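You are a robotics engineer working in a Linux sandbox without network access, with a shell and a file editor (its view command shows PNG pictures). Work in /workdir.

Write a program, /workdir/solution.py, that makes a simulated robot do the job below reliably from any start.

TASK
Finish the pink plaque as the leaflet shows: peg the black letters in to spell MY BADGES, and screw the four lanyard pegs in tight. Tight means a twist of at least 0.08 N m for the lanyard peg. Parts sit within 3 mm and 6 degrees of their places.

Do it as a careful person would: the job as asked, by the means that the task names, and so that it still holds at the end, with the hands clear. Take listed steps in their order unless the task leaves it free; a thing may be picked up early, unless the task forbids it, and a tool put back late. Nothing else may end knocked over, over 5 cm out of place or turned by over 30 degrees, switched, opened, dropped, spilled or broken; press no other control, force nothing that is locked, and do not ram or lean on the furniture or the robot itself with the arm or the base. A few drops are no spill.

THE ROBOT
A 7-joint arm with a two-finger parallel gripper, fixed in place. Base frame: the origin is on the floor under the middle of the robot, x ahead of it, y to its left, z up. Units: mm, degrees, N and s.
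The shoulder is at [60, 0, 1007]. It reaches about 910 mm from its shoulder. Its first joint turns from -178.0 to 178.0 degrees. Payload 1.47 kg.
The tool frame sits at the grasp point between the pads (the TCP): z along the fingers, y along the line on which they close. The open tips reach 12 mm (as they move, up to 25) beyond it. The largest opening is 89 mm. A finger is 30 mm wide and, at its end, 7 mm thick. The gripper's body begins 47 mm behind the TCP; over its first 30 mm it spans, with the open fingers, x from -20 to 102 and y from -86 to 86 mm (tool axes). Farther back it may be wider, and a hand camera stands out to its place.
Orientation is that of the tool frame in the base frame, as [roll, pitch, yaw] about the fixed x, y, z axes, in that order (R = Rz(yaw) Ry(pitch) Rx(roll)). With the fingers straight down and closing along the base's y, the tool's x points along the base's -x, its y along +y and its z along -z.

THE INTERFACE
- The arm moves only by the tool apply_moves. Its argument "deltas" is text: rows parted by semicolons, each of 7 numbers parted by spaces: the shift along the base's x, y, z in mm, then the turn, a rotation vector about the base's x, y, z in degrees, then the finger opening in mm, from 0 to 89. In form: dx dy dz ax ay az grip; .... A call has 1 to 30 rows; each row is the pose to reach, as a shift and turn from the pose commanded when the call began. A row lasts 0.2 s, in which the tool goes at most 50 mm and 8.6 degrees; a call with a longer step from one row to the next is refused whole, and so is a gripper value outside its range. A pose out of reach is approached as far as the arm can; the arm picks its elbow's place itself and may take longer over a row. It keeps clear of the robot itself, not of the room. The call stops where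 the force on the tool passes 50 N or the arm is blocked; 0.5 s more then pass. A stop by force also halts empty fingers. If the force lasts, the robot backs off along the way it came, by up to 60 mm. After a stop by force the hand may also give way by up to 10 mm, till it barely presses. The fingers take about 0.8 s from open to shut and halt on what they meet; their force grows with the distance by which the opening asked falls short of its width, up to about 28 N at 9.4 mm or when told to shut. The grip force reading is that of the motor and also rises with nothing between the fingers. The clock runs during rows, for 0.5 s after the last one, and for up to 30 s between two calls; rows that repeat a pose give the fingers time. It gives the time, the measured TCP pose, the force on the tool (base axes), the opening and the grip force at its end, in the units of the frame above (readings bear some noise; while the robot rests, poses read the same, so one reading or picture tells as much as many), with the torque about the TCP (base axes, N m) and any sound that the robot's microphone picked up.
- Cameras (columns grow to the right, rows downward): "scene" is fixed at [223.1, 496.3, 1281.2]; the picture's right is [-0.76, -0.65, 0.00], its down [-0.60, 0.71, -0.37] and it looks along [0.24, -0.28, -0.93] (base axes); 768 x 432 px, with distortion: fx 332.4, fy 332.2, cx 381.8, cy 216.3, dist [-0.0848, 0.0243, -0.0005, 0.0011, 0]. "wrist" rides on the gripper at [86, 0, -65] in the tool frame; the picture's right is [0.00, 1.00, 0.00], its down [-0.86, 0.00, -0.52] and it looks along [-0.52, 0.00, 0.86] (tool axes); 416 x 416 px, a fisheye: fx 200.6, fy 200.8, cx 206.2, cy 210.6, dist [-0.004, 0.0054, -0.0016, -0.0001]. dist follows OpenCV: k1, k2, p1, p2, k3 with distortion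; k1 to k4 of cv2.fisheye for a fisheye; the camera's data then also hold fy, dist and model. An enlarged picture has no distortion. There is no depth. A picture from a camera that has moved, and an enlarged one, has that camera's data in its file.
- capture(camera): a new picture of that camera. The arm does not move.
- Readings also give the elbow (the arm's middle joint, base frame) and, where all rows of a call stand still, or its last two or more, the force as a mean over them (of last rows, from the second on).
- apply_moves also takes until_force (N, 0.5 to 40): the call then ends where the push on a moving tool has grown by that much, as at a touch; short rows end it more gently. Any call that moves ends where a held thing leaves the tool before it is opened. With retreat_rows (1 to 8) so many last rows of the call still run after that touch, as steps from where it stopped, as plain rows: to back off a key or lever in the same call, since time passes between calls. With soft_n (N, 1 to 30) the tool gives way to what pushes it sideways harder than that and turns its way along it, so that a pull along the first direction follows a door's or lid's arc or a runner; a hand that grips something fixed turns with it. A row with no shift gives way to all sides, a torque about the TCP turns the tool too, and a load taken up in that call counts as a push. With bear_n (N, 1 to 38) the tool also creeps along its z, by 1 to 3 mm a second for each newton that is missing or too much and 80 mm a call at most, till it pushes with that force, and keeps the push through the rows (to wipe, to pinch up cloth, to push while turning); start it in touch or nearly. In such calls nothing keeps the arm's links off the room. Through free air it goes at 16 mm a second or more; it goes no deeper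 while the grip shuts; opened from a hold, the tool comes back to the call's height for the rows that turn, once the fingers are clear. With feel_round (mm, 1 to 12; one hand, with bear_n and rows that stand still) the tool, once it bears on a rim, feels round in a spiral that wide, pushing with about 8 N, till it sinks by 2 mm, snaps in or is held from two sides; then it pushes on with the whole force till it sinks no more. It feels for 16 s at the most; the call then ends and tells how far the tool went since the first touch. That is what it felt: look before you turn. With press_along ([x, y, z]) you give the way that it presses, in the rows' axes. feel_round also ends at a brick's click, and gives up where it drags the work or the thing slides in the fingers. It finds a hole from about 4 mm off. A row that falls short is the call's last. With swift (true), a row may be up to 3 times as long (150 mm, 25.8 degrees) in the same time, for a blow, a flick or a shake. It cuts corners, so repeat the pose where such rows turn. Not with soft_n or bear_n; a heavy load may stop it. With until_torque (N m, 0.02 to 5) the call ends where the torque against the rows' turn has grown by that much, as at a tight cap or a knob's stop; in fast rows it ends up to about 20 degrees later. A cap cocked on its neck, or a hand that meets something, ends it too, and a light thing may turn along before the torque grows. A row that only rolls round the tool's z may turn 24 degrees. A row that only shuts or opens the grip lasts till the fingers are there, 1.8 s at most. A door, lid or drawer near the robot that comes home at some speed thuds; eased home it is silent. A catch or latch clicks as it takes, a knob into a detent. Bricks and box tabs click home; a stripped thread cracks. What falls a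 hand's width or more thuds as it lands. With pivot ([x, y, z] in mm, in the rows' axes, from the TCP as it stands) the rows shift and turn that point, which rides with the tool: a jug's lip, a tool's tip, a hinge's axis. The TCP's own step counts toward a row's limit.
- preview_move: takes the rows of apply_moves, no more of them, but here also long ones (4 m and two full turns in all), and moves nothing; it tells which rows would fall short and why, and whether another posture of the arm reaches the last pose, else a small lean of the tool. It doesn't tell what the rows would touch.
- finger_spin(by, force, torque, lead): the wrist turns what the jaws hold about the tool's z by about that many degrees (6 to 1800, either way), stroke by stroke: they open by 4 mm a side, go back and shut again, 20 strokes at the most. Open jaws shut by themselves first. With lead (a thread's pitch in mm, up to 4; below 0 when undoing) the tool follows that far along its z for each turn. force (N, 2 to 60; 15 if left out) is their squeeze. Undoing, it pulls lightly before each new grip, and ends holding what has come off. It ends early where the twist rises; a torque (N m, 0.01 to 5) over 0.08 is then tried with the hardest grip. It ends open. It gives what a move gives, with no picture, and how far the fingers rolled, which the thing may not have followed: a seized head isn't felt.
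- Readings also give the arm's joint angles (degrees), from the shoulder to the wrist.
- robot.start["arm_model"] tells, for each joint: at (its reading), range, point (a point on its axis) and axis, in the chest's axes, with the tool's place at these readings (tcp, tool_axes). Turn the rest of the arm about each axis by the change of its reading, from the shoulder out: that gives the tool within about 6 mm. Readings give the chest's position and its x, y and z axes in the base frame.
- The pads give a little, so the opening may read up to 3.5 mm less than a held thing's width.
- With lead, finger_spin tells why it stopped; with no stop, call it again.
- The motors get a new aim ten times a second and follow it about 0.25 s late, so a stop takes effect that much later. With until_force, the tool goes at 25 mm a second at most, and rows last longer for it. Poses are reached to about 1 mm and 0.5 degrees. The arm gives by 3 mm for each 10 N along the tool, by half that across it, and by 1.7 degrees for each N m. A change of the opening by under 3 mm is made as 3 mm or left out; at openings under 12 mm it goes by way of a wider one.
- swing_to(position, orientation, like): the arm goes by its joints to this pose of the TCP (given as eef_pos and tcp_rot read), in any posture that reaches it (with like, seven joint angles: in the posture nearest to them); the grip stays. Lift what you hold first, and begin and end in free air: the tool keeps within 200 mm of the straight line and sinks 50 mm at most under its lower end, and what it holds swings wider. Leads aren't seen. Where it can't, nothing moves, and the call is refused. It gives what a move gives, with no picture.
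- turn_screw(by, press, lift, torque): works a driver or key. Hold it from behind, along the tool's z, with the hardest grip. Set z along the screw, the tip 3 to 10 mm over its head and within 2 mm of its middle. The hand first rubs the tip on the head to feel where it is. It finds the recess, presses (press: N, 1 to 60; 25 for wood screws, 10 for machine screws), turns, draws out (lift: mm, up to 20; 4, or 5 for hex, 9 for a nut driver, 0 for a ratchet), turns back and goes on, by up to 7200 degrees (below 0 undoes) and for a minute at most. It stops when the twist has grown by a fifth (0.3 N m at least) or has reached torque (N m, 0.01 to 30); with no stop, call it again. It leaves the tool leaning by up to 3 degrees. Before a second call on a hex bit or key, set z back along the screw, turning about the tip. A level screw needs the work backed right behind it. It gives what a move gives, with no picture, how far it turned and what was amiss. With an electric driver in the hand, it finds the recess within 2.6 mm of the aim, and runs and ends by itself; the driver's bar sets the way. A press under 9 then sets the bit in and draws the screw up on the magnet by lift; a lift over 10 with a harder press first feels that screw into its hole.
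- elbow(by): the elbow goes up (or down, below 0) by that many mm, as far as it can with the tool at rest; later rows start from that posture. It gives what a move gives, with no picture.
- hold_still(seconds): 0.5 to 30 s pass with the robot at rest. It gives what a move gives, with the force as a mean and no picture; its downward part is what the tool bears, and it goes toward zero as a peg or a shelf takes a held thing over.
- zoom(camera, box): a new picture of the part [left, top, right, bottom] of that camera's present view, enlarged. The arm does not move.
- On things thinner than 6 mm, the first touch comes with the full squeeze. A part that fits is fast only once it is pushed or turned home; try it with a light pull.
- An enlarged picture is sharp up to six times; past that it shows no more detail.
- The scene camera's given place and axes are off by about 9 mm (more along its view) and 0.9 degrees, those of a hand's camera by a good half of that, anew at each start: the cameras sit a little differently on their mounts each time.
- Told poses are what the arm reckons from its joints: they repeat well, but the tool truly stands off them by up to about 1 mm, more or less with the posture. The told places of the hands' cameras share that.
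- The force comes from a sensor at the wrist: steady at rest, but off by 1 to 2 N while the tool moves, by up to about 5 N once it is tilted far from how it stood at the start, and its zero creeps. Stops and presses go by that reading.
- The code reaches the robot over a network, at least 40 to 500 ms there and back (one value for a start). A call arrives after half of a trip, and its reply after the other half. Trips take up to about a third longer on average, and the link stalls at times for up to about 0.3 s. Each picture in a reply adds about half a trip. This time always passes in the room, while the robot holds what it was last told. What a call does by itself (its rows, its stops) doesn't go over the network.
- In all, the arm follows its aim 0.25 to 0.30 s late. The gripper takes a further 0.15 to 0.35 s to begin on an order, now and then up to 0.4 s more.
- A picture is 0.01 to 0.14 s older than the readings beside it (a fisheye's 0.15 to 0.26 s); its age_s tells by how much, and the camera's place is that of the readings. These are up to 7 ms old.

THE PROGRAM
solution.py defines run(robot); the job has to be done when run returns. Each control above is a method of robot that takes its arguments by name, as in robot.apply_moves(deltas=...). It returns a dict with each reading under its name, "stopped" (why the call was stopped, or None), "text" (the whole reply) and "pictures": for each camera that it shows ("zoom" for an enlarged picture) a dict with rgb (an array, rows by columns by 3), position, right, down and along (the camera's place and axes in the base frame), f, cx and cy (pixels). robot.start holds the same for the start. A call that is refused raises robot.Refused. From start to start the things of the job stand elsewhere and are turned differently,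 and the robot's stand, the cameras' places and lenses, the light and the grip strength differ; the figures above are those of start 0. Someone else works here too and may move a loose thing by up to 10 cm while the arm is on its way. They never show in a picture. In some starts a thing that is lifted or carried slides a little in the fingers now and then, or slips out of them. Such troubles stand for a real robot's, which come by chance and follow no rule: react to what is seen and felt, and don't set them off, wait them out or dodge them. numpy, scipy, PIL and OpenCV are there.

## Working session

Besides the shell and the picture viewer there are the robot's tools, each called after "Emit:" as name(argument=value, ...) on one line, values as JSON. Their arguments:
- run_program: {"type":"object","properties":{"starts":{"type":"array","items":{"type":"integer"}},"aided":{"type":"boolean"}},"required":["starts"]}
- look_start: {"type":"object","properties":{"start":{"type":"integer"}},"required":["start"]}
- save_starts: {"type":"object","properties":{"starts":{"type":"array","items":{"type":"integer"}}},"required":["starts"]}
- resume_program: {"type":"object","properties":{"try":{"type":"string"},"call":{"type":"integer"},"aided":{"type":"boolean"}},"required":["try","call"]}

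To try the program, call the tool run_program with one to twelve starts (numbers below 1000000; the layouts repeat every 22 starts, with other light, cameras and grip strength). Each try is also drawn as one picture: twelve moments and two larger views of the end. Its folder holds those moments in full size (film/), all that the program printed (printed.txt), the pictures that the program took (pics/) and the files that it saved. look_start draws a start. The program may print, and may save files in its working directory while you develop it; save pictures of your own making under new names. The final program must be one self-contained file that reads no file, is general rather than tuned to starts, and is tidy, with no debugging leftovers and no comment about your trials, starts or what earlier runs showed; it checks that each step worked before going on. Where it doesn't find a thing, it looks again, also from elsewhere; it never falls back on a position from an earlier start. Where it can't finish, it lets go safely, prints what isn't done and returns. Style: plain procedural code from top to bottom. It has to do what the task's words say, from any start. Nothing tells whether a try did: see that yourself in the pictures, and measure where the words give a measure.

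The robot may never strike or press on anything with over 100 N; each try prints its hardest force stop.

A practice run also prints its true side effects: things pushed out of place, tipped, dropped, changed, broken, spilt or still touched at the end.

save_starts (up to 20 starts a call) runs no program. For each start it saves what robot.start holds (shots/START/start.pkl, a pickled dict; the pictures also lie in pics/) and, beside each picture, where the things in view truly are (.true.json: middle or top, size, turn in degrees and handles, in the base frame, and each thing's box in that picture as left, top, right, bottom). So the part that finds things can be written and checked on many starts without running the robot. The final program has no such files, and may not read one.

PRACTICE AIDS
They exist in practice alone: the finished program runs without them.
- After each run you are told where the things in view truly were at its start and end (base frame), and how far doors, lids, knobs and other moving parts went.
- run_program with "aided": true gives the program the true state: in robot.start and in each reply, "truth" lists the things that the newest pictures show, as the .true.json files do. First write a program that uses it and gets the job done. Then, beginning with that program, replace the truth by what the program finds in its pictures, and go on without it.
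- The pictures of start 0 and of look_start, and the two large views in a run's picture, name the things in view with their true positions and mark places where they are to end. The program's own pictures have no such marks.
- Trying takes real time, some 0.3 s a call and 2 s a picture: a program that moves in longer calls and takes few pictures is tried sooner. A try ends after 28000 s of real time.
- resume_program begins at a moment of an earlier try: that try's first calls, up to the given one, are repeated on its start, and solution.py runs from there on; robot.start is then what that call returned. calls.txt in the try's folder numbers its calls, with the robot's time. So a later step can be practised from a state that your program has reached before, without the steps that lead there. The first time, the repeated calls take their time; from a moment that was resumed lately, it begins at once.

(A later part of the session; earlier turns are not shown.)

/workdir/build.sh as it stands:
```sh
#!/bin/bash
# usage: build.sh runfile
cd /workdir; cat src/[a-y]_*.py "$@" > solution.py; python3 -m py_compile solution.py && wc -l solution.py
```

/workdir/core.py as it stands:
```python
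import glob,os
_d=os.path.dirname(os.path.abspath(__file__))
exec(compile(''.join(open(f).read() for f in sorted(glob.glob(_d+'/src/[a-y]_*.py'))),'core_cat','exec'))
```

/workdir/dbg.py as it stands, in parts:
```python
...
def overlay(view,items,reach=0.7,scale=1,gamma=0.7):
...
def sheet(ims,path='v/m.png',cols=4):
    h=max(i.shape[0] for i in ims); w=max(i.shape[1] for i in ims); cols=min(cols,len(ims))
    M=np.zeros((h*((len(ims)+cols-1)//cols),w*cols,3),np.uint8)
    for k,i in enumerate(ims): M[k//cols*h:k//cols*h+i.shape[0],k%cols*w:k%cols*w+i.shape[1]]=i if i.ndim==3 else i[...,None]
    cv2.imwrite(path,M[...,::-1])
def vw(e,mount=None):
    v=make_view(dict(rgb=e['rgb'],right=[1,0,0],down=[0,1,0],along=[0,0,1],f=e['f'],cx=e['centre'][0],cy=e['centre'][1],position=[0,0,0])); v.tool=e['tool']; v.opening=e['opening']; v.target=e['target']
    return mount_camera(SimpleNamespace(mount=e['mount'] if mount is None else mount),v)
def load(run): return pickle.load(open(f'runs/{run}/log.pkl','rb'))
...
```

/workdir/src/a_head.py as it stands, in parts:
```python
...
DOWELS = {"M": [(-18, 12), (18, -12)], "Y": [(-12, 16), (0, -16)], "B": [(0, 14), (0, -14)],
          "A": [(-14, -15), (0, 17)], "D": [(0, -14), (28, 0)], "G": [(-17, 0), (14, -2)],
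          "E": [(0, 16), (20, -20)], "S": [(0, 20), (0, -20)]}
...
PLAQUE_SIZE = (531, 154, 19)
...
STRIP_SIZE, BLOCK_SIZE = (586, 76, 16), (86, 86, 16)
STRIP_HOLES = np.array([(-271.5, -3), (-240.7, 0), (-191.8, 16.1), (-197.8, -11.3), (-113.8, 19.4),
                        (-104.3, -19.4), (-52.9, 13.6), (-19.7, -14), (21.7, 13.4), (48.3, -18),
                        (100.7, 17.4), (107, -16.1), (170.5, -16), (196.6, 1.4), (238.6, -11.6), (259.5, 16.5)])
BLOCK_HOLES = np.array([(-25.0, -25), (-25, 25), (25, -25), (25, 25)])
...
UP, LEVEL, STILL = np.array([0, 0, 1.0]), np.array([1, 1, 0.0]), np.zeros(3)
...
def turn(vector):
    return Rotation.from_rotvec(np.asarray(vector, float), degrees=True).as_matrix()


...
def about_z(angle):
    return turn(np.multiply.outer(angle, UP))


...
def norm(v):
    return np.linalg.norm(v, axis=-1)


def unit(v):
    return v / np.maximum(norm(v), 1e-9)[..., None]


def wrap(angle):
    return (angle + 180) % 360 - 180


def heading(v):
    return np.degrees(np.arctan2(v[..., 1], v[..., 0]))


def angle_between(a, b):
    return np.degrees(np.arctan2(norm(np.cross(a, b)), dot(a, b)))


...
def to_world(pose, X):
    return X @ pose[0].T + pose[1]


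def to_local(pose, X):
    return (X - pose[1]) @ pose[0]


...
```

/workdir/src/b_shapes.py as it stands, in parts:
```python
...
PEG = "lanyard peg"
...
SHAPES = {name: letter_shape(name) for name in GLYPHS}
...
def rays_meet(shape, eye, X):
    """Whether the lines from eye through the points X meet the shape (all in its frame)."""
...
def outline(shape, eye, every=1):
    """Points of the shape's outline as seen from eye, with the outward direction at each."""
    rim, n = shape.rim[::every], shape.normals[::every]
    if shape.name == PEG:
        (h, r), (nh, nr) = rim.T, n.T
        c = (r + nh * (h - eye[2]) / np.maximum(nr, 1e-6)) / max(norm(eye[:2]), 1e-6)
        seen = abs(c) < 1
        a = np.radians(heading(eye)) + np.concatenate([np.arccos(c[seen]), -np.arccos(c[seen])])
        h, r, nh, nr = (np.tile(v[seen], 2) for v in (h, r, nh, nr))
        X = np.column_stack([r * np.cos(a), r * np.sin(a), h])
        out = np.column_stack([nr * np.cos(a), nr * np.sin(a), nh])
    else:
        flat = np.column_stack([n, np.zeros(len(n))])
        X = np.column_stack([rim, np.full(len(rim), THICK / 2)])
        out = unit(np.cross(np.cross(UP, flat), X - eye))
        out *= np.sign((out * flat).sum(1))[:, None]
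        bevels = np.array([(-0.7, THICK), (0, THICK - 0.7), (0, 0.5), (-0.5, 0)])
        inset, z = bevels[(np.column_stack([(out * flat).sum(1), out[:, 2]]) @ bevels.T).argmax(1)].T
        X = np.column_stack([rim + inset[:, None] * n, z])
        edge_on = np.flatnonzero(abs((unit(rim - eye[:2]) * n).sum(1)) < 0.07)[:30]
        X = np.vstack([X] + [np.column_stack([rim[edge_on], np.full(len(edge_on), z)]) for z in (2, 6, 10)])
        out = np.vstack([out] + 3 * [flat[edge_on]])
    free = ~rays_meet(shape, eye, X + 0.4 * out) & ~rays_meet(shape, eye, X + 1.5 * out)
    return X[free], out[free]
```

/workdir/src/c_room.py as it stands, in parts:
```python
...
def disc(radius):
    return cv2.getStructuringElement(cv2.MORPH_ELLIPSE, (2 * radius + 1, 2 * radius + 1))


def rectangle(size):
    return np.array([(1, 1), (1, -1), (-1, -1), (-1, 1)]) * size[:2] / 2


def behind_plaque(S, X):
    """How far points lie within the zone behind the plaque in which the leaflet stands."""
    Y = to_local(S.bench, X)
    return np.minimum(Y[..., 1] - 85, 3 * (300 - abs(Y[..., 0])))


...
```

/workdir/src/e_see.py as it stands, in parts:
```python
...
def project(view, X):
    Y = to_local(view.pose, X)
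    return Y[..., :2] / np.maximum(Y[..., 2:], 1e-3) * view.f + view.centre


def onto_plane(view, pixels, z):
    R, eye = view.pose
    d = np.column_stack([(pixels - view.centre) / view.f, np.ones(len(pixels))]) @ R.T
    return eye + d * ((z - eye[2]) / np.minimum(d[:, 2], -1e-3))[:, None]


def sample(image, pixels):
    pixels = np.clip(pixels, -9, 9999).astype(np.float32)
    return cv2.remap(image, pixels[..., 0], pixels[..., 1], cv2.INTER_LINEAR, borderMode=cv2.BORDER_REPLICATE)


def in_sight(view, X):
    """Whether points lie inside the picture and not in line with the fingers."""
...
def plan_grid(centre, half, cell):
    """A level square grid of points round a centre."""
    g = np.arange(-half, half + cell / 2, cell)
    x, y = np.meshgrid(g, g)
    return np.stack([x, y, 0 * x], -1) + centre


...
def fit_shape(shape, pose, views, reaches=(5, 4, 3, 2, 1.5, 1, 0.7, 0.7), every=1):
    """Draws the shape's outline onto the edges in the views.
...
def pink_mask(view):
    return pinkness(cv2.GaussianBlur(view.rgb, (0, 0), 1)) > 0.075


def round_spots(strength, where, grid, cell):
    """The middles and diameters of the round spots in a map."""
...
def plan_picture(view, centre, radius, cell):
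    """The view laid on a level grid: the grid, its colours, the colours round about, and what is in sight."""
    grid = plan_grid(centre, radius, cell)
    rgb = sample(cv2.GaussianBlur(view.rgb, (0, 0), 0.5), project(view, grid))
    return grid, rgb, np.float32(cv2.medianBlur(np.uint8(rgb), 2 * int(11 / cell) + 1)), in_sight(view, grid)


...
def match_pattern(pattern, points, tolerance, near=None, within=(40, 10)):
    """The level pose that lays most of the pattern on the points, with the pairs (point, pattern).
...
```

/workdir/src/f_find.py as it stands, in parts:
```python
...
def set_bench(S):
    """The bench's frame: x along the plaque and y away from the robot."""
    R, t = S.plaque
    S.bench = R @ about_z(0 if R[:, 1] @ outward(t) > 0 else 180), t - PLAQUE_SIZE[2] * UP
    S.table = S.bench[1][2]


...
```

View /workdir/v/m.png

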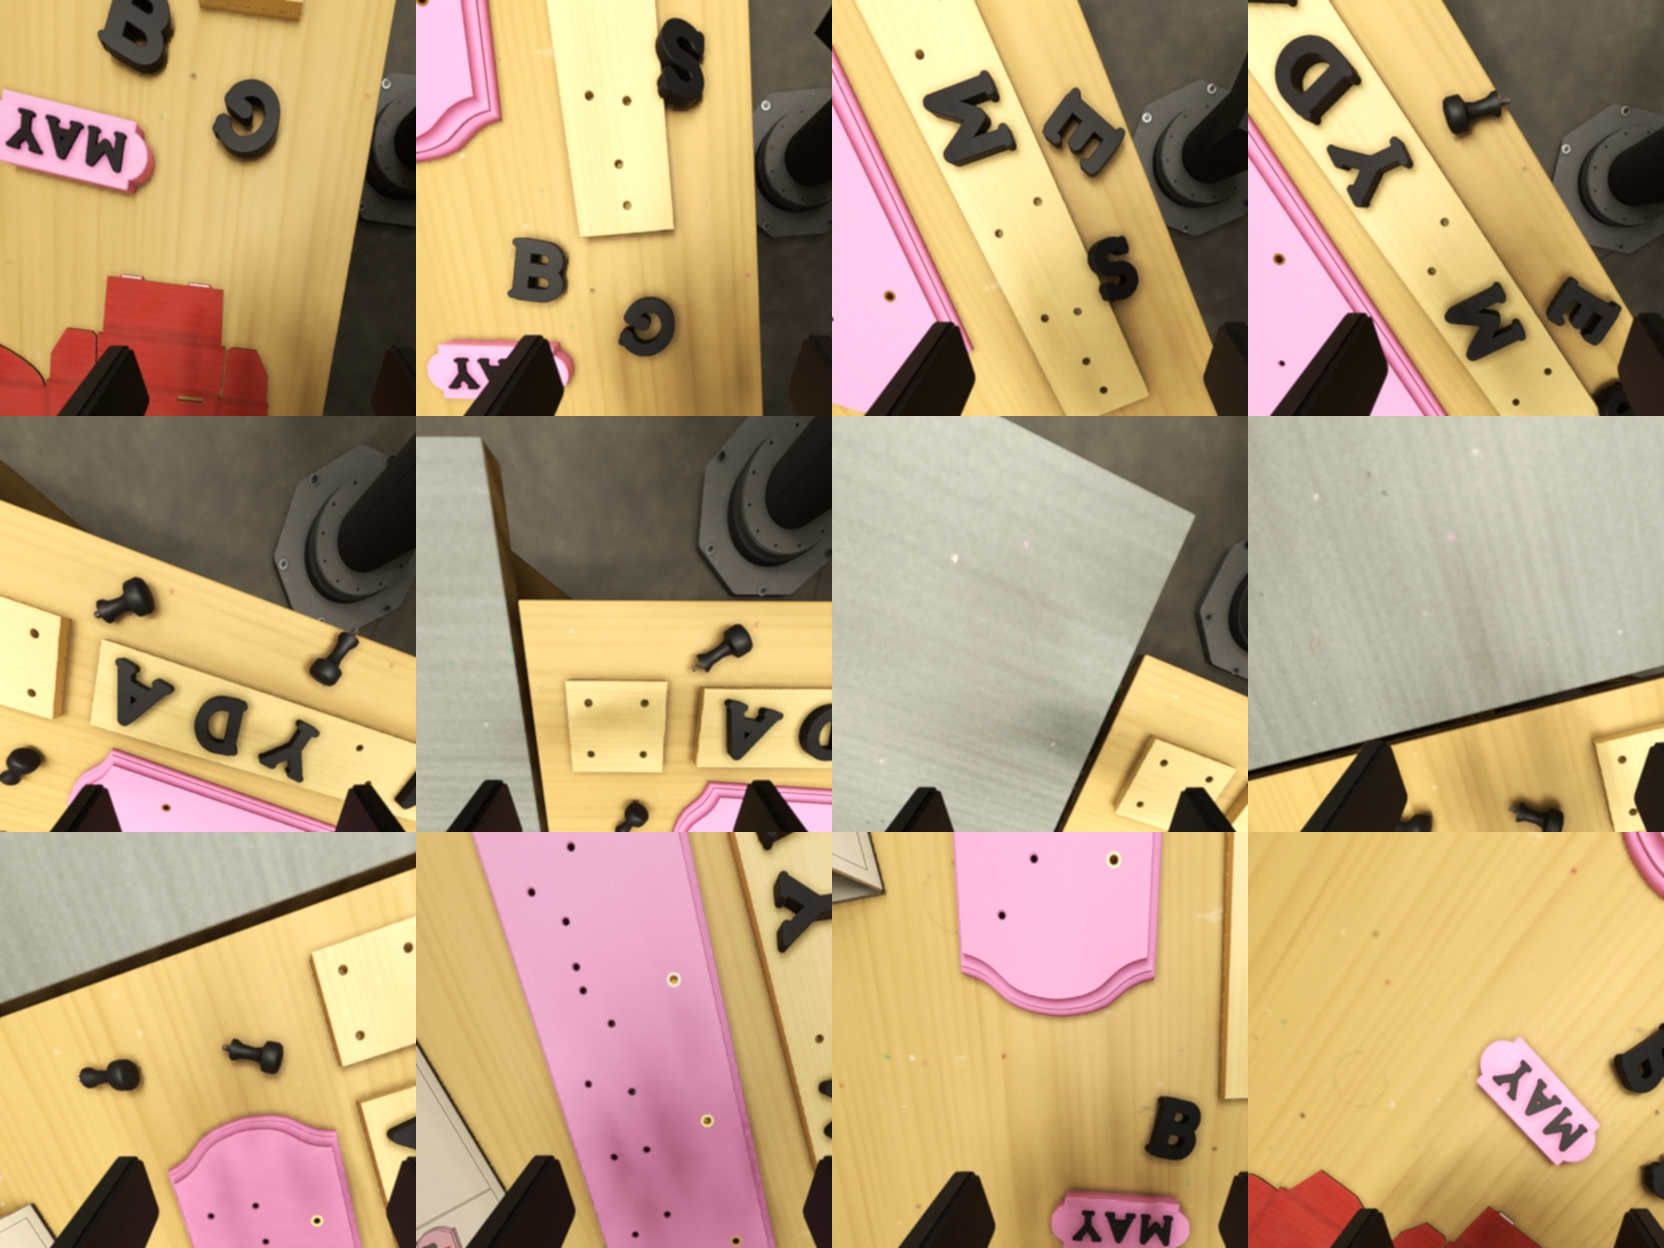

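```bash
cd /workdir && git add -A src exp *.py build.sh >/dev/null 2>&1; git commit -qm "core" ; cat > src/g_survey.py <<'E'
# ---------------------------------------------------------------- finding the parts

CELL = 1.5


def middle_of(part):
    return to_world(part.pose, part.shape.middle)


def resting_poses(shape):
    """The ways in which a part may rest: its orientation and the height of its middle."""
    if shape.name == PEG:
        return [(about_z(yaw) @ turn([0, 82, 0]), 16) for yaw in range(0, 360, 10)] + [(np.eye(3), 41)]
    line = unit(np.append(np.subtract(*DOWELS[shape.name]), 0))
    return [(about_z(yaw) @ turn(tilt * line), 17) for yaw in range(0, 360, 10) for tilt in (-26, -13, 0, 13, 26)]


def silhouette(shape, pose, view, grid):
    return rays_meet(shape, to_local(pose, view.pose[1]), to_local(pose, grid.reshape(-1, 3))).reshape(grid.shape[:2])


def blackness(S, view, grid):
    """1 where something black lies on the bench, 0 where not, and 0.5 where the view cannot tell."""
    r, _, b = np.moveaxis(view.rgb, -1, 0)
    bench = ndimage.binary_opening((view.warm > 0.5) & (b < 0.75 * r) | pink_mask(view), iterations=2)
    hull = np.zeros(bench.shape, np.float32)
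    if bench.sum() > 50:
        cv2.fillConvexPoly(hull, cv2.convexHull(np.int32(np.argwhere(bench)[:, ::-1])), 1)
    black = np.clip((0.36 - view.warm) / 0.1, 0, 1) * (view.grey < 0.6 * np.percentile(view.grey, 85))
    pixels = project(view, grid)
    return np.float32(np.where(in_sight(view, grid) & (sample(hull, pixels) > 0.5), sample(np.float32(black), pixels), 0.5))


def unexplained(S, view, grid):
    """Where the view shows something black and thick that is none of the known parts."""
    known = np.zeros(grid.shape[:2], np.uint8)
    for part in S.parts:
        near = norm(grid - onto_plane(view, project(view, middle_of(part)[None]), grid[0, 0, 2])) < 48
        known[near] |= silhouette(part.shape, part.pose, view, grid[near][None])[0]
    black = (blackness(S, view, grid) > 0.6) & (cv2.dilate(known, disc(2)) == 0) & (behind_plaque(S, grid) < 20)
    return cv2.morphologyEx(np.uint8(black), cv2.MORPH_OPEN, disc(3))


def guesses(S, view, spot, shapes):
    """The shapes and poses whose silhouettes best match what is black near the spot."""
    eye, grid = view.pose[1], plan_grid(spot, 36, CELL)
    patch, found = blackness(S, view, plan_grid(spot, 60, CELL)), []
    for shape in shapes:
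        for R, height in resting_poses(shape):
            def pose_before(X):
                return R, eye + (X - eye) * (S.table + height - eye[2]) / (X[2] - eye[2]) - R @ shape.middle

            inside = np.uint8(silhouette(shape, pose_before(spot), view, grid))
            ring = cv2.dilate(inside, disc(2)) - inside
            match = cv2.matchTemplate(patch, np.float32(inside / inside.sum() - ring / ring.sum()), cv2.TM_CCORR)
            _, score, _, place = cv2.minMaxLoc(match)
            found.append((score, shape, pose_before(spot + np.append(np.array(place) * CELL - 24, 0))))
    return [guess[1:] for guess in sorted(found, key=lambda guess: -guess[0])[:6] if guess[0] > 0.45]


def best_views(views, X):
    """The three views that show most of the place round X, and that most sharply."""
    ring = about_z(np.arange(0, 360, 30))[:, :, 0] * 24 + X
    shown = [(in_sight(view, ring).mean(), view) for view in views]
    shown = sorted(shown, key=lambda s: -s[0] * s[1].f / norm(s[1].pose[1] - X))
    return [view for share, view in shown if share > 0.5][:3]


def identify(S, view, spot, views):
    """The part that lies at a black spot in the view, or None."""
    best, fitted = None, {part.shape.name for part in S.parts if part.seat is not None} - {PEG}
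    for shape, pose in guesses(S, view, spot, [shape for name, shape in SHAPES.items() if name not in fitted]):
        pose = fit_shape(shape, pose, [view], (3, 2, 1.5), 2)[0]
        pose, share = fit_shape(shape, pose, best_views(views, to_world(pose, shape.middle)), every=2)
        part = SimpleNamespace(shape=shape, pose=pose, share=share, seat=None)
        if share > (best.share if best else 0.5) and 3 < middle_of(part)[2] - S.table < 56:
            best = part
    return best


def find_parts(S, views):
    """Adds the parts that the views show to the known ones."""
    for view in views:
        grid = plan_grid(view.target * LEVEL + (S.table + 16) * UP, 210, CELL)
        untried = cv2.blur(np.float32(in_sight(view, grid)), (37, 37)) > 0.85
        for _ in range(12):
            density = cv2.GaussianBlur(np.float32(unexplained(S, view, grid)), (0, 0), 8) * untried
            if density.max() < 0.2:
                break
            spot = grid[np.unravel_index(density.argmax(), density.shape)]
            untried &= norm(grid - spot) > 24
            part = identify(S, view, spot, views)
            if part is None:
                continue
            rivals = [other for other in S.parts if norm(middle_of(other) - middle_of(part)) < 18
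                      or other.shape is part.shape and part.shape.name != PEG]
            if all(other.seat is None and other.share < part.share for other in rivals):
                S.parts = [other for other in S.parts if not any(other is rival for rival in rivals)] + [part]


def find_racks(S, views):
    """Finds the drying strip and block by their holes and by the parts that stand in them."""
    top, holes = S.table + STRIP_SIZE[2], []
    for part in S.parts:
        if part.pose[0][2, 2] > 0.995 and abs(part.pose[1][2] - top) < 2.5 and part.seat is None:
            holes += [to_world(part.pose, np.array([x, y, 0])) for x, y in DOWELS.get(part.shape.name, [(0, 0)])]
    for view in views:
        grid, rgb, around, seen = plan_picture(view, view.target * LEVEL + top * UP, 180, 0.6)
        wood = seen & (around[..., 2] < 0.85 * around[..., 1]) & (around[..., 1] > 0.7 * around[..., 0])
        for X, size in round_spots((1 - rgb[..., 1] / (around[..., 1] + 1)) / 0.25, wood, grid, 0.6):
            if 5 < size < 9.5 and all(norm((X - other) * LEVEL) > 5 for other in holes):
                holes.append(X)
    holes = np.array(holes).reshape(-1, 3) * LEVEL + top * UP
    for name, size, pattern, least in (("strip", STRIP_SIZE, STRIP_HOLES, 6), ("block", BLOCK_SIZE, BLOCK_HOLES, 3)):
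        pose, pairs = match_pattern(pattern, holes, 2.0)
        if len(pairs) >= least:
            S.racks[name] = pose, rectangle(np.array(size))
            holes = holes[(abs(to_local(pose, holes)[:, :2]) > np.array(size[:2]) / 2).any(1)]


def find_clutter(S, views):
    """Notes pink things other than the plaque as obstacles."""
    S.clutter = []
    for view in views:
        grid = plan_grid(view.target * LEVEL + (S.table + 18) * UP, 180, CELL)
        pink = (sample(np.float32(pink_mask(view)), project(view, grid)) > 0.5) & in_sight(view, grid)
        pink &= (abs(to_local(S.plaque, grid)[..., :2]) > np.array(PLAQUE_SIZE[:2]) / 2 + 22).any(-1)
        pink = cv2.morphologyEx(cv2.morphologyEx(np.uint8(pink), cv2.MORPH_OPEN, disc(2)), cv2.MORPH_CLOSE, disc(7))
        S.clutter.append(grid[pink > 0] + 2 * UP)
E
cat > t3.py <<'E'
from dbg import *
import sys
def scene(run,verbose=True):
    L,T=load(run); sv=[e for e in L if e['tag']=='survey']; e=sv[0]
    S=SimpleNamespace(mount=e['mount'],plaque=e['plaque'],parts=[],racks={},clutter=[],load=None); set_bench(S)
    views=[vw(e) for e in sv]; t=time.time(); find_parts(S,views); t1=time.time(); find_racks(S,views); t2=time.time(); find_clutter(S,views)
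    return S,views,T,(t1-t,t2-t1)
def true_parts(k,T={}):
    out={}
    for things in [json.load(open(f'shots/{k}/pics/000_{c}.true.json'))['things'] for c in ('scene','wrist')]+list(T.values()):
        for t in things: out[(t['name'],tuple(t['centre']))]=t
    return list(out.values())
def box_middle(part):
    sh=part.shape
    return to_world(part.pose,np.array([0,0,17.]) if sh.name==PEG else sh.middle*LEVEL+2*UP)
if __name__=='__main__':
  for run in sys.argv[1:]:
    k=int(run.split('start')[1]); S,views,T,tt=scene(run); TT=true_parts(k,T); s=''
    for p in sorted(S.parts,key=lambda p:p.shape.name):
        c=[t for t in TT if (t['name']=='thick letter '+p.shape.name.lower() or t['name']==p.shape.name)]
        t=min(c,key=lambda t:norm(np.array(t['centre'])-box_middle(p))); d=box_middle(p)-t['centre']
        s+=f" {p.shape.name[:1]}{p.share:.2f}/{norm(d[:2]):.1f},{d[2]:.1f}/t{angle_between(p.pose[0][:,2],UP)-t['tilt']:.0f}"+('' if p.shape.name==PEG else f"y{wrap(heading(p.pose[0][:,0])-t['yaw']):.0f}")
    r=''
    for n,(pose,_) in S.racks.items():
        t=[t for t in TT if n in t['name']][0]; r+=f" {n} {norm((pose[1]-t['centre'])[:2]):.1f} {(heading(pose[0][:,0])-t['yaw']+45)%90-45:.1f}"
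    print(run,len(S.parts),np.round(tt,1),s,r,flush=True)
    pickle.dump(S,open(f'v/scene{k}.pkl','wb'))
E
export OMP_NUM_THREADS=1 OPENBLAS_NUM_THREADS=1
(timeout 500 python3 t3.py 011_start{1,3,5,6,8} > o1.txt 2>&1 &  timeout 500 python3 t3.py 011_start{9,12,16,21} > o2.txt 2>&1; wait); cat o1.txt o2.txt
```

```text
011_start1 12 [31.   0.9]  A0.99/1.4,-0.1/t-0y0 B0.87/1.3,-0.7/t-1y0 D1.00/0.9,-0.7/t1y-0 E0.86/0.9,-0.9/t2y0 G0.75/0.5,-0.2/t0y-1 M0.98/1.3,0.0/t0y-0 S0.78/0.9,-0.5/t1y0 Y1.00/1.4,-0.9/t0y-0 l0.81/0.4,0.1/t1 l0.80/0.7,-0.0/t1 l0.86/0.4,0.1/t0 l0.80/2.0,-0.4/t0  strip 1.4 0.0 block 0.7 -0.1
011_start3 12 [39.9  1. ]  A0.95/0.1,-0.6/t0y-0 B1.00/0.5,-0.8/t0y-0 D0.62/1.5,-4.1/t3y-6 E1.00/0.3,-0.4/t0y-0 G0.89/0.5,-0.1/t0y-0 M0.85/0.4,-0.1/t0y-0 S0.81/1.1,-0.2/t1y0 Y0.84/0.2,-0.7/t0y-0 l0.95/0.9,-0.9/t-0 l1.00/1.3,-2.2/t-1 l0.99/0.3,0.2/t1 l1.00/0.8,-0.2/t1  strip 0.2 -0.1 block 0.7 0.3
011_start5 12 [37.  1.]  A0.98/0.7,0.0/t0y0 B0.67/0.1,0.4/t-0y0 D0.72/1.5,0.7/t-0y-0 E0.99/1.1,0.8/t0y0 G0.71/0.8,0.3/t0y0 M1.00/1.4,0.6/t0y0 S0.75/1.1,0.5/t1y-0 Y0.99/0.9,1.1/t0y0 l0.70/3.3,-5.2/t5 l0.91/1.4,-0.3/t0 l1.00/0.3,0.1/t0 l1.00/1.6,-0.5/t1  strip 0.6 -0.1 block 1.6 0.1
011_start6 12 [43.4  1.2]  A0.96/1.0,-0.5/t1y-0 B0.68/1.3,-0.1/t0y0 D0.99/1.0,0.0/t0y-0 E0.61/1.1,-1.6/t2y-0 G0.79/0.5,0.1/t0y0 M0.83/0.5,-0.1/t0y0 S0.84/0.3,0.3/t1y1 Y0.98/1.5,0.1/t1y-0 l0.87/0.8,-0.2/t0 l0.90/1.5,-0.8/t-1 l0.91/2.0,0.1/t-0 l0.94/0.7,-3.3/t1  strip 0.8 -0.1 block 1.8 0.2
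011_start8 12 [28.5  0.9]  A1.00/0.2,-1.6/t-0y0 B0.96/1.1,-0.7/t1y0 D0.88/0.8,-0.6/t-0y0 E0.83/0.9,-0.7/t1y-0 G0.75/0.5,-0.4/t1y1 M1.00/0.3,-0.7/t0y-0 S0.68/0.9,-0.7/t1y-0 Y1.00/0.7,-1.0/t0y-0 l0.82/0.6,-1.2/t0 l0.85/0.9,-1.1/t0 l0.75/1.1,-0.9/t1 l1.00/0.9,-2.1/t0  strip 0.7 0.0 block 0.3 -0.1
011_start9 12 [36.2  1.2]  A0.83/0.5,-1.6/t2y-0 B0.56/0.9,-2.3/t-4y-1 D0.96/0.8,-1.2/t0y0 E0.71/0.5,-1.2/t1y0 G0.67/0.6,-1.2/t2y0 M0.98/0.4,-1.0/t0y0 S0.61/0.5,-0.9/t1y1 Y0.96/0.5,-1.2/t1y0 l0.88/0.4,-1.2/t0 l0.84/0.5,-0.5/t1 l0.82/1.2,-1.4/t0 l0.78/1.5,-1.8/t-1  strip 0.2 -0.0 block 1.3 0.1
011_start12 12 [32.   1.2]  A0.81/0.3,-0.1/t0y-0 B0.78/0.1,-0.5/t0y-0 D1.00/0.5,-0.6/t0y-0 E0.93/0.6,-0.3/t0y0 G0.80/0.5,0.5/t2y1 M0.99/0.6,-0.3/t0y0 S0.86/0.4,-0.2/t0y-0 Y0.92/0.3,-0.4/t-0y0 l0.94/1.2,-0.1/t0 l0.94/0.8,-0.0/t1 l0.94/1.0,-0.4/t0 l0.72/0.8,-0.6/t-1  strip 0.4 0.0 block 0.6 -0.0
011_start16 12 [35.2  1. ]  A0.96/0.1,-1.0/t1y-0 B0.75/0.2,-1.3/t0y-0 D0.87/0.8,-1.3/t0y-0 E1.00/0.3,-0.6/t0y-0 G0.79/0.4,-0.5/t0y-0 M0.99/0.5,-0.4/t0y0 S0.99/0.2,-0.4/t1y-0 Y0.97/0.5,-0.6/t0y0 l0.96/1.3,-1.1/t0 l0.91/0.4,-1.4/t0 l0.73/0.8,-0.5/t0 l0.89/0.4,-0.3/t-0  strip 0.2 -0.0 block 0.7 -0.0
011_start21 12 [44.7  1. ]  A0.80/1.2,-2.9/t1y-0 B0.87/0.4,1.3/t1y-1 D0.98/0.4,0.8/t0y0 E0.83/0.5,0.8/t0y-0 G0.79/0.5,0.7/t1y-1 M0.90/0.4,1.0/t1y-0 S0.64/0.9,-0.9/t2y-0 Y0.87/1.0,0.9/t0y0 l0.81/1.3,-0.0/t-0 l0.81/0.9,0.8/t-0 l0.72/1.0,0.8/t0 l0.98/0.9,0.8/t0  strip 0.5 0.5 block 1.2 -0.4bash: git: command not found
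```

```bash
cd /workdir && export OMP_NUM_THREADS=1 && cat > t4.py <<'E'
from dbg import *
ims=[]
for run,names in (('011_start9','BSG'),('011_start3','D'),('011_start6','E'),('011_start5','B')):
    k=int(run.split('start')[1]); S=pickle.load(open(f'v/scene{k}.pkl','rb')); L,T=load(run); views=[vw(e) for e in L if e['tag']=='survey']
    for p in S.parts:
        if p.shape.name in names:
            for v in best_views(views,middle_of(p)):
                im=overlay(v,[(p.shape,p.pose)],scale=3); c=(project(v,middle_of(p))*3).astype(int)
                im=np.pad(im,((200,200),(200,200),(0,0))); ims.append(im[c[1]+50:c[1]+350,c[0]+50:c[0]+350])
sheet(ims,cols=5)
E
python3 t4.py
```

```text
(no output)
```

View /workdir/v/m.png

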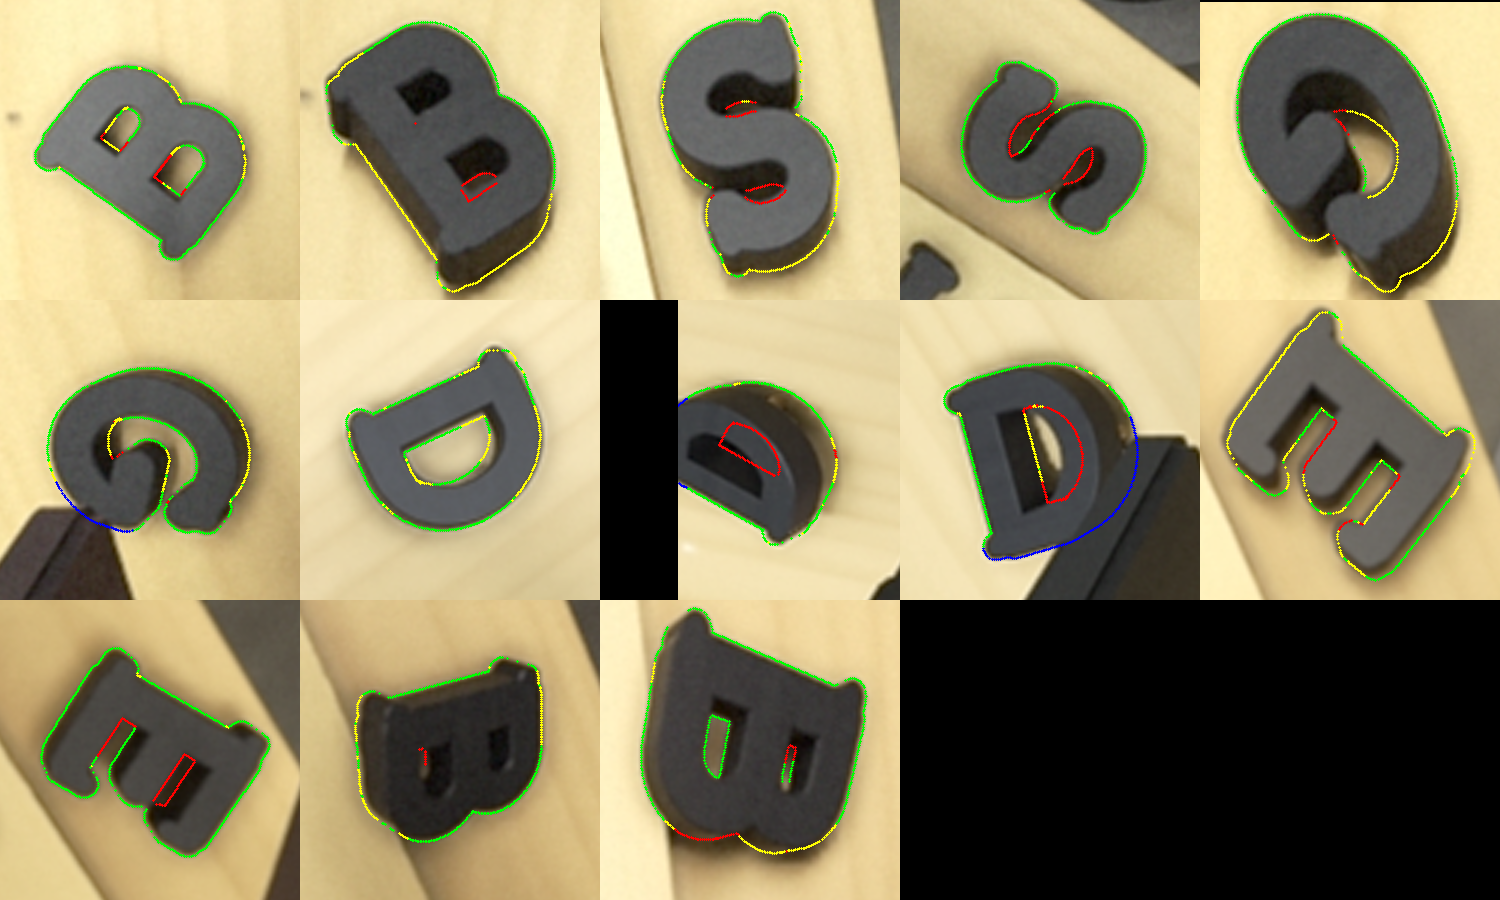

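```bash
cd /workdir && export OMP_NUM_THREADS=1 OPENBLAS_NUM_THREADS=1 && python3 - <<'E'
import re
p='src/b_shapes.py'; s=open(p).read()
s=s.replace("""    free = ~rays_meet(shape, eye, X + 0.4 * out) & ~rays_meet(shape, eye, X + 1.5 * out)
""","""    # Narrow gaps lie in shadow and show no edge.
    free = ~np.any([rays_meet(shape, eye, X + gap * out) for gap in (0.4, 1.5, 4, 7)], axis=0)
""")
open(p,'w').write(s)
p='src/g_survey.py'; s=open(p).read()
s=s.replace("""def silhouette(""","""RESTING = {name: resting_poses(shape) for name, shape in SHAPES.items()}


def silhouette(""")
s=s.replace("in resting_poses(shape):\n            def","in RESTING[shape.name]:\n            def")
s=s.replace("""    best, fitted = None, {part.shape.name for part in S.parts if part.seat is not None} - {PEG}
    for shape, pose in guesses(S, view, spot, [shape for name, shape in SHAPES.items() if name not in fitted]):""",
"""    best, sure = None, {part.shape.name for part in S.parts if part.seat is not None or part.share > 0.8} - {PEG}
    for shape, pose in guesses(S, view, spot, [shape for name, shape in SHAPES.items() if name not in sure]):""")
open(p,'w').write(s)
E
cat > t5.py <<'E'
import t3,core,sys
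from t3 import *
# print every identification with the shares of all candidates
G=core.identify.__globals__; fs=G['fit_shape']; idf=G['identify']; gs=G['guesses']; rec=[]
def f2(shape,pose,views,*a,**k):
    r=fs(shape,pose,views,*a,**k)
    if not a: rec.append((shape.name[0],round(r[1],2)))
    return r
def i2(S,view,spot,views):
    rec.clear(); p=idf(S,view,spot,views); best={}
    for n,s in rec: best[n]=max(best.get(n,0),s)
    print(' '.join(f'{n}{s}' for n,s in sorted(best.items(),key=lambda x:-x[1])) or '-',end=' | '); return p
G['fit_shape']=f2; G['identify']=i2
for run in sys.argv[1:]:
    S,views,T,tt=scene(run); print(run,len(S.parts),round(tt[0]))
E
(timeout 550 python3 t5.py 011_start{1,3,5,6,8} 010_start{0,2} > o1.txt 2>&1 &  timeout 550 python3 t5.py 011_start{9,12,16,21} 010_start{4,7,10} > o2.txt 2>&1; wait); cat o1.txt o2.txt
```

```text
G0.79 | - | S0.87 | B0.89 | M0.99 | D1.0 | E0.87 | Y1.0 | A0.99 | l0.81 | l0.8 | l0.86 | l0.8 | 011_start1 12 21
G0.93 | - | - | B1.0 | M0.87 | E0.99 | Y0.85 | - | D0.64 | A0.95 | l0.95 | l1.0 | l0.99 S0.19 | l1.0 | S0.79 | 011_start3 12 19
- | - | B0.73 D0.45 | G0.73 | - | S0.84 | M1.0 | Y0.99 | E0.99 | A0.98 | D0.72 | l0.7 | l0 | l0.91 | l1.0 | l0.18 | - | 011_start5 11 30
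G0.21 E0.15 | G0.8 | D0.28 B0.19 | B0.62 D0.2 E0.16 | - | S0.83 | M0.83 | E0.73 | D0.99 B0.59 | Y0.97 | l0.87 | A0.97 | l0.9 | l0.91 | l0.94 | - | - | 011_start6 12 28
S0.8 | G0.78 | B0.97 | - | M1.0 | E0.82 | A1.0 | D0.88 | Y1.0 | l0.82 | l0.85 | l0.75 | l1.0 | 011_start8 12 20
B0.77 | - | G0.71 | S1.0 | M1.0 | Y0.82 A0.46 | E0.76 B0.53 | l0.79 | D1.0 | - | - | - | - | - | - | l0.74 A0.19 | l0.16 | l0.83 A0.18 | - | - | - | A0.77 l0.26 | l0.92 | 010_start0 12 40
B0.8 | G0.83 | - | S0.69 B0.46 E0.43 | - | Y1.0 | E0.77 | M1.0 | A1.0 | D1.0 | l0.87 S0.28 | l0.88 | l0.93 | l0.92 | 010_start2 12 27
B0.6 | S0.26 | - | S0.8 | M0.95 | E0.86 | D0.96 B0.72 | Y0.96 | l0.88 | A0.83 | l0.84 | l0.82 | l0.78 | G0.65 | - | - | 011_start9 12 23
B0.77 | G0.56 | S0.22 | - | S0.83 | E0.92 | M0.99 | Y0.91 A0.34 | A0.81 | D1.0 | l0.94 | l0.94 | l0.94 | l0.72 | 011_start12 12 25
B0.76 | S0.29 | S0.26 | - | M0.99 | E1.0 | S0.99 | D0.91 | Y0.97 | A0.98 | l0.96 | - | l0.91 | l0.73 | l0.89 | G0.78 | 011_start16 12 26
- | - | B0.87 | G0.86 | - | S0.7 | D0.99 | Y0.88 | - | E0.89 | M0.91 | l0.81 | - | l0.81 S0.17 | l0.72 | l0.98 | - | A0.8 l0.25 | - | - | - | 011_start21 12 29
G0.87 | - | l0.28 | B0.99 | - | Y1.0 A0.48 | E0.74 | S0.72 | M1.0 | D1.0 | l0.66 S0.33 | l0.88 | l0.88 | - | - | - | - | - | - | - | - | - | - | - | l0.88 | A0.83 | l0.82 | 010_start4 12 39
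G0.78 | - | - | E0.73 B0.41 | B0.85 | M1.0 | S0.76 | A1.0 | Y0.74 | D0.99 | l0.67 Y0.31 | l0.82 | - | - | - | - | - | - | - | - | - | l0.84 Y0.31 | - | - | - | - | - | - | - | - | - | - | - | - | - | - | l0.71 Y0.18 | 010_start7 12 54
B0.88 | S0.78 | G0.76 | E0.6 | M0.95 | - | A0.83 | D0.72 G0.57 | Y0.75 | l0.61 | l0.63 | l0.84 Y0.36 | l0.67 | - | - | - | 010_start10 12 28
```

```bash
cd /workdir && export OMP_NUM_THREADS=1 && cat > t4.py <<'E'
from dbg import *
L,T=load('011_start5'); views=[vw(e) for e in L if e['tag']=='survey']
S=pickle.load(open('v/scene5.pkl','rb'))
for p in S.parts:
    if p.shape.name==PEG: print(np.round(middle_of(p)),p.share)
ims=[]
for v in views:
    if in_sight(v,np.array([[615,20,760.]]))[0]:
        im=overlay(v,[(p.shape,p.pose) for p in S.parts],scale=2); ims.append(im)
sheet(ims,cols=2)
E
python3 t4.py
```

```text
[588.  -7. 746.] 0.6988847583643123
[731. 129. 752.] 0.9090909090909091
[799. 151. 752.] 1.0
[638.  40. 778.] 1.0
```

View /workdir/v/m.png

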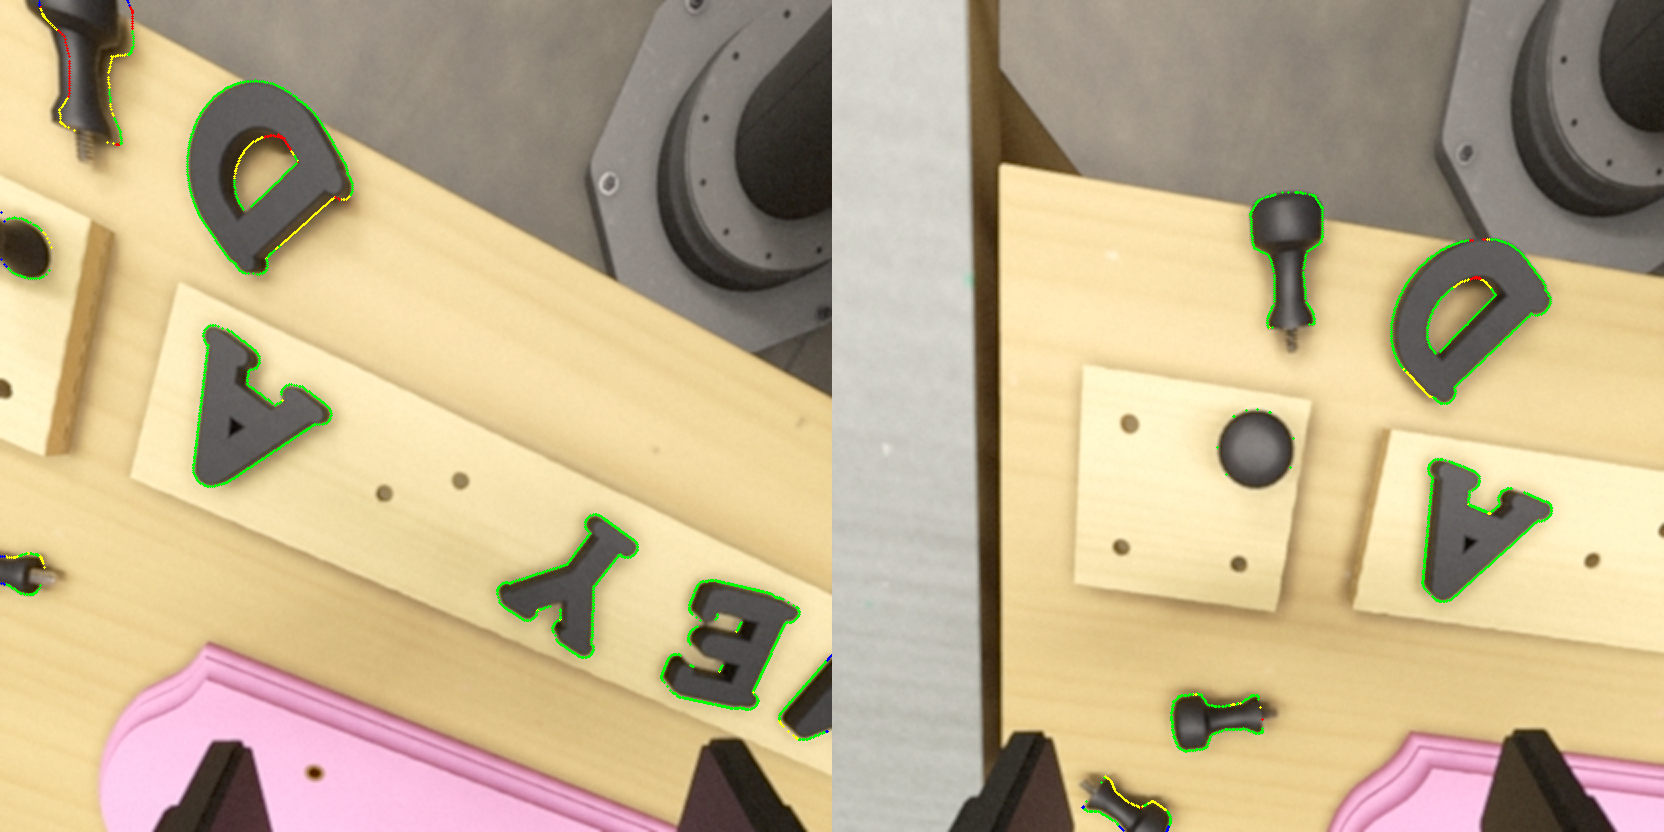

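```bash
cd /workdir && export OMP_NUM_THREADS=1 OPENBLAS_NUM_THREADS=1 && python3 - <<'E'
p='src/g_survey.py'; s=open(p).read()
a=s.index('def resting_poses'); b=s.index('RESTING =')
s=s[:a]+'''def resting_poses(shape):
    """The ways in which a part may rest: its orientation and the usual heights of its middle."""
    if shape.name == PEG:
        return [(about_z(yaw) @ turn([0, 82, 0]), (12, 29)) for yaw in range(0, 360, 10)] + [(np.eye(3), (40, 48))]
    line = unit(np.append(np.subtract(*DOWELS[shape.name]), 0))
    return [(about_z(yaw) @ turn(tilt * line), (14, 22, 30)) for yaw in range(0, 360, 10) for tilt in (-26, -13, 0, 13, 26)]


'''+s[b:]
a=s.index('def guesses'); b=s.index('def best_views')
s=s[:a]+'''def in_line(shape, R, view, X, z):
    """The pose with its middle at height z on the line from the camera through X."""
    eye = view.pose[1]
    return R, eye + (X - eye) * (z - eye[2]) / (X[2] - eye[2]) - R @ shape.middle


def guesses(S, view, spot, shapes):
    """The shapes and poses whose silhouettes best match what is black near the spot."""
    grid, patch, found = plan_grid(spot, 36, CELL), blackness(S, view, plan_grid(spot, 60, CELL)), []
    for shape in shapes:
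        for R, heights in RESTING[shape.name]:
            z = S.table + np.array(heights)
            inside = np.uint8(silhouette(shape, in_line(shape, R, view, spot, z[0]), view, grid))
            ring = cv2.dilate(inside, disc(2)) - inside
            match = cv2.matchTemplate(patch, np.float32(inside / inside.sum() - ring / ring.sum()), cv2.TM_CCORR)
            _, score, _, place = cv2.minMaxLoc(match)
            found.append((score, shape, in_line(shape, R, view, spot + np.append(np.array(place) * CELL - 24, 0), z[0]), z))
    return [guess for guess in sorted(found, key=lambda guess: -guess[0])[:6] if guess[0] > 0.45]


'''+s[b:]
a=s.index('def identify'); b=s.index('def find_parts')
s=s[:a]+'''def identify(S, view, spot, views):
    """The part that lies at a black spot in the view, or None."""
    best, sure = None, {part.shape.name for part in S.parts if part.seat is not None or part.score > 1.6} - {PEG}
    for match, shape, pose, levels in guesses(S, view, spot, [SHAPES[name] for name in SHAPES if name not in sure]):
        rough = fit_shape(shape, pose, [view], (3, 2, 1.5), 2)[0]
        for z in levels:
            pose = in_line(shape, rough[0], view, to_world(rough, shape.middle), z)
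            pose, share = fit_shape(shape, pose, best_views(views, to_world(pose, shape.middle)), (4, 3, 2, 1.2, 0.8), 2)
            part = SimpleNamespace(shape=shape, pose=pose, score=share + match, seat=None)
            if share > 0.45 and part.score > (best.score if best else 1.1) and 5 < middle_of(part)[2] - S.table < 56:
                best = part
    return best


'''+s[b:]
s=s.replace("other.share < part.share","other.score < part.score")
open(p,'w').write(s)
E
sed -i 's/p\.share/p.score/' t3.py
cat > t5.py <<'E'
import t3,core,sys
from t3 import *
G=core.identify.__globals__; fs=G['fit_shape']; idf=G['identify']; gs=G['guesses']; rec=[]; cur={}
def g2(*a):
    for g in gs(*a): cur['m']=g[0]; yield g
def f2(shape,pose,views,*a,**k):
    r=fs(shape,pose,views,*a,**k)
    if len(a[0])>3: rec.append((shape.name[0],round(r[1]+cur['m'],2),round(r[1],2)))
    return r
def i2(S,view,spot,views):
    rec.clear(); p=idf(S,view,spot,views); best={}
    for n,s,sh in rec: best[n]=max(best.get(n,(0,0)),(s,sh))
    b=sorted(best.items(),key=lambda x:-x[1][0])
    if b and (len(b)>1 and b[1][1][0]>1.0 or b[0][1][0]<1.5): print(' '.join(f'{n}{s[0]}/{s[1]}' for n,s in b),end=' | ')
    return p
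G['fit_shape']=f2; G['identify']=i2; G['guesses']=g2
for run in sys.argv[1:]:
    S,views,T,tt=scene(run); k=int(run.split('start')[1]); TT=true_parts(k,T); w=[]
    for p in S.parts:
        c=[t for t in TT if (t['name']=='thick letter '+p.shape.name.lower() or t['name']==p.shape.name)]
        t=min(c,key=lambda t:norm(np.array(t['centre'])-box_middle(p))); d=box_middle(p)-t['centre']
        w.append((norm(d[:2]),abs(d[2]),abs(angle_between(p.pose[0][:,2],UP)-t['tilt']),0 if p.shape.name==PEG else abs(wrap(heading(p.pose[0][:,0])-t['yaw']))))
    print('>>',run,len(S.parts),round(tt[0]),np.round(np.max(w,0),1),list(S.racks)); pickle.dump(S,open(f'v/scene{k}.pkl','wb'))
E
(timeout 550 python3 t5.py 011_start{1,3,5,6,8} 010_start{0,2} > o1.txt 2>&1 &  timeout 550 python3 t5.py 011_start{9,12,16,21} 010_start{4,7,10} > o2.txt 2>&1; wait); cat o1.txt o2.txt
```

```text
>> 011_start1 12 18 [2.  0.9 1.7 0.5] ['strip', 'block']
D1.3/0.62 | >> 011_start3 12 21 [1.5 4.1 2.9 5.5] ['strip', 'block']
B1.4/0.74 | G1.43/0.67 | l1.23/0.69 | l0.85/0.0 | l1.49/1.0 | l0.69/0.13 | >> 011_start5 11 27 [2.  1.1 3.7 0.3] ['strip', 'block']
G0.84/0.22 E0.78/0.17 | D0.75/0.2 B0.73/0.18 | B1.24/0.66 E0.87/0.26 D0.78/0.21 | D1.88/0.99 B1.45/0.67 | >> 011_start6 12 26 [2.  3.  2.6 0.8] ['strip', 'block']
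l1.49/0.86 | >> 011_start8 12 18 [1.1 2.1 1.1 0.6] ['strip', 'block']
G1.45/0.71 | Y1.53/0.81 A1.13/0.46 | l1.44/0.74 Y0.78/0.21 A0.77/0.2 | l0.68/0.17 | A1.28/0.75 l0.9/0.33 | >> 010_start0 12 39 [1.1 2.  8.1 0.8] ['strip', 'block']
S1.35/0.7 E1.09/0.43 | Y1.77/1.0 A1.1/0.42 | >> 010_start2 12 24 [1.5 0.9 3.1 0.7] ['strip', 'block']
B1.48/0.63 | S0.72/0.26 | S0.7/0.25 | D1.73/0.99 B1.41/0.73 | l1.46/0.67 | l1.31/0.75 | G1.42/0.65 | >> 011_start9 12 25 [1.2 2.5 7.9 3.5] ['strip', 'block']
G1.13/0.57 | l1.46/0.73 | >> 011_start12 12 20 [ 1.6  6.9  7.5 12.7] ['strip', 'block']
S0.75/0.27 | S0.74/0.27 | >> 011_start16 12 21 [1.3 1.4 1.6 0.4] ['strip', 'block']
l1.43/0.74 | A1.27/0.8 l0.79/0.26 | >> 011_start21 12 27 [1.3 3.3 1.9 0.8] ['strip', 'block']
Y1.8/0.99 A1.22/0.51 | M1.85/1.0 A1.04/0.42 | l1.38/0.66 S0.83/0.33 | l1.38/0.88 | >> 010_start4 12 35 [1.3 1.2 2.3 0.9] ['strip', 'block']
E1.4/0.68 B1.07/0.43 | Y1.48/0.75 | D1.87/0.99 B1.52/0.78 | l1.49/0.67 Y0.82/0.26 | l1.49/0.84 Y0.75/0.29 | l1.41/0.71 Y0.68/0.22 | >> 010_start7 12 50 [ 2.4  3.2 17.3  1. ] ['strip', 'block']
E1.32/0.59 | D1.58/0.71 G1.29/0.58 | l1.22/0.58 | l1.3/0.63 S0.64/0.18 | l1.22/0.67 | >> 010_start10 12 26 [1.8 2.3 3.1 0.7] ['strip', 'block']
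```

```bash
cd /workdir && export OMP_NUM_THREADS=1 && cat > t4.py <<'E'
from dbg import *
ims=[]
def crop(v,items,X):
    im=overlay(v,items,scale=2); c=(project(v,X)*2).astype(int); im=np.pad(im,((400,400),(400,400),(0,0))); return im[c[1]+280:c[1]+520,c[0]+280:c[0]+520]
L,T=load('011_start5'); views=[vw(e) for e in L if e['tag']=='survey']
S=pickle.load(open('v/scene5.pkl','rb')); v=views[5]; spot=np.array([589,-6,756.])
for m,shape,pose,z in guesses(S,v,spot,[SHAPES[PEG]])[:2]:
    r=fit_shape(shape,pose,[v],(3,2,1.5),2); print(m,np.round(pose[1]),np.round(r[0][1]),r[1]); ims+=[crop(v,[(shape,pose)],spot),crop(v,[(shape,r[0])],spot)]
    p=in_line(shape,r[0][0],v,to_world(r[0],shape.middle),z[0]); bv=best_views(views,to_world(p,shape.middle)); print(len(bv),fit_shape(shape,p,bv,(4,3,2,1.2,.8),2)[1])
ims.append(cv2.resize(np.uint8(255*blackness(S,v,plan_grid(spot,60,CELL))),(240,240)))
L,T=load('011_start12'); views=[vw(e) for e in L if e['tag']=='survey']
S=pickle.load(open('v/scene12.pkl','rb'))
for p in S.parts:
    if p.shape.name=='G':
        for v in best_views(views,middle_of(p)): ims.append(crop(v,[(p.shape,p.pose)],middle_of(p)))
sheet(ims,cols=4)
E
python3 t4.py
```

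```text
0.6705818176269531 [602.  16. 749.] [601.  13. 746.] 0.9936708860759493
1 0.9939759036144579
0.5846301317214966 [604.  13. 749.] [601.  13. 746.] 0.9936708860759493
1 1.0
```

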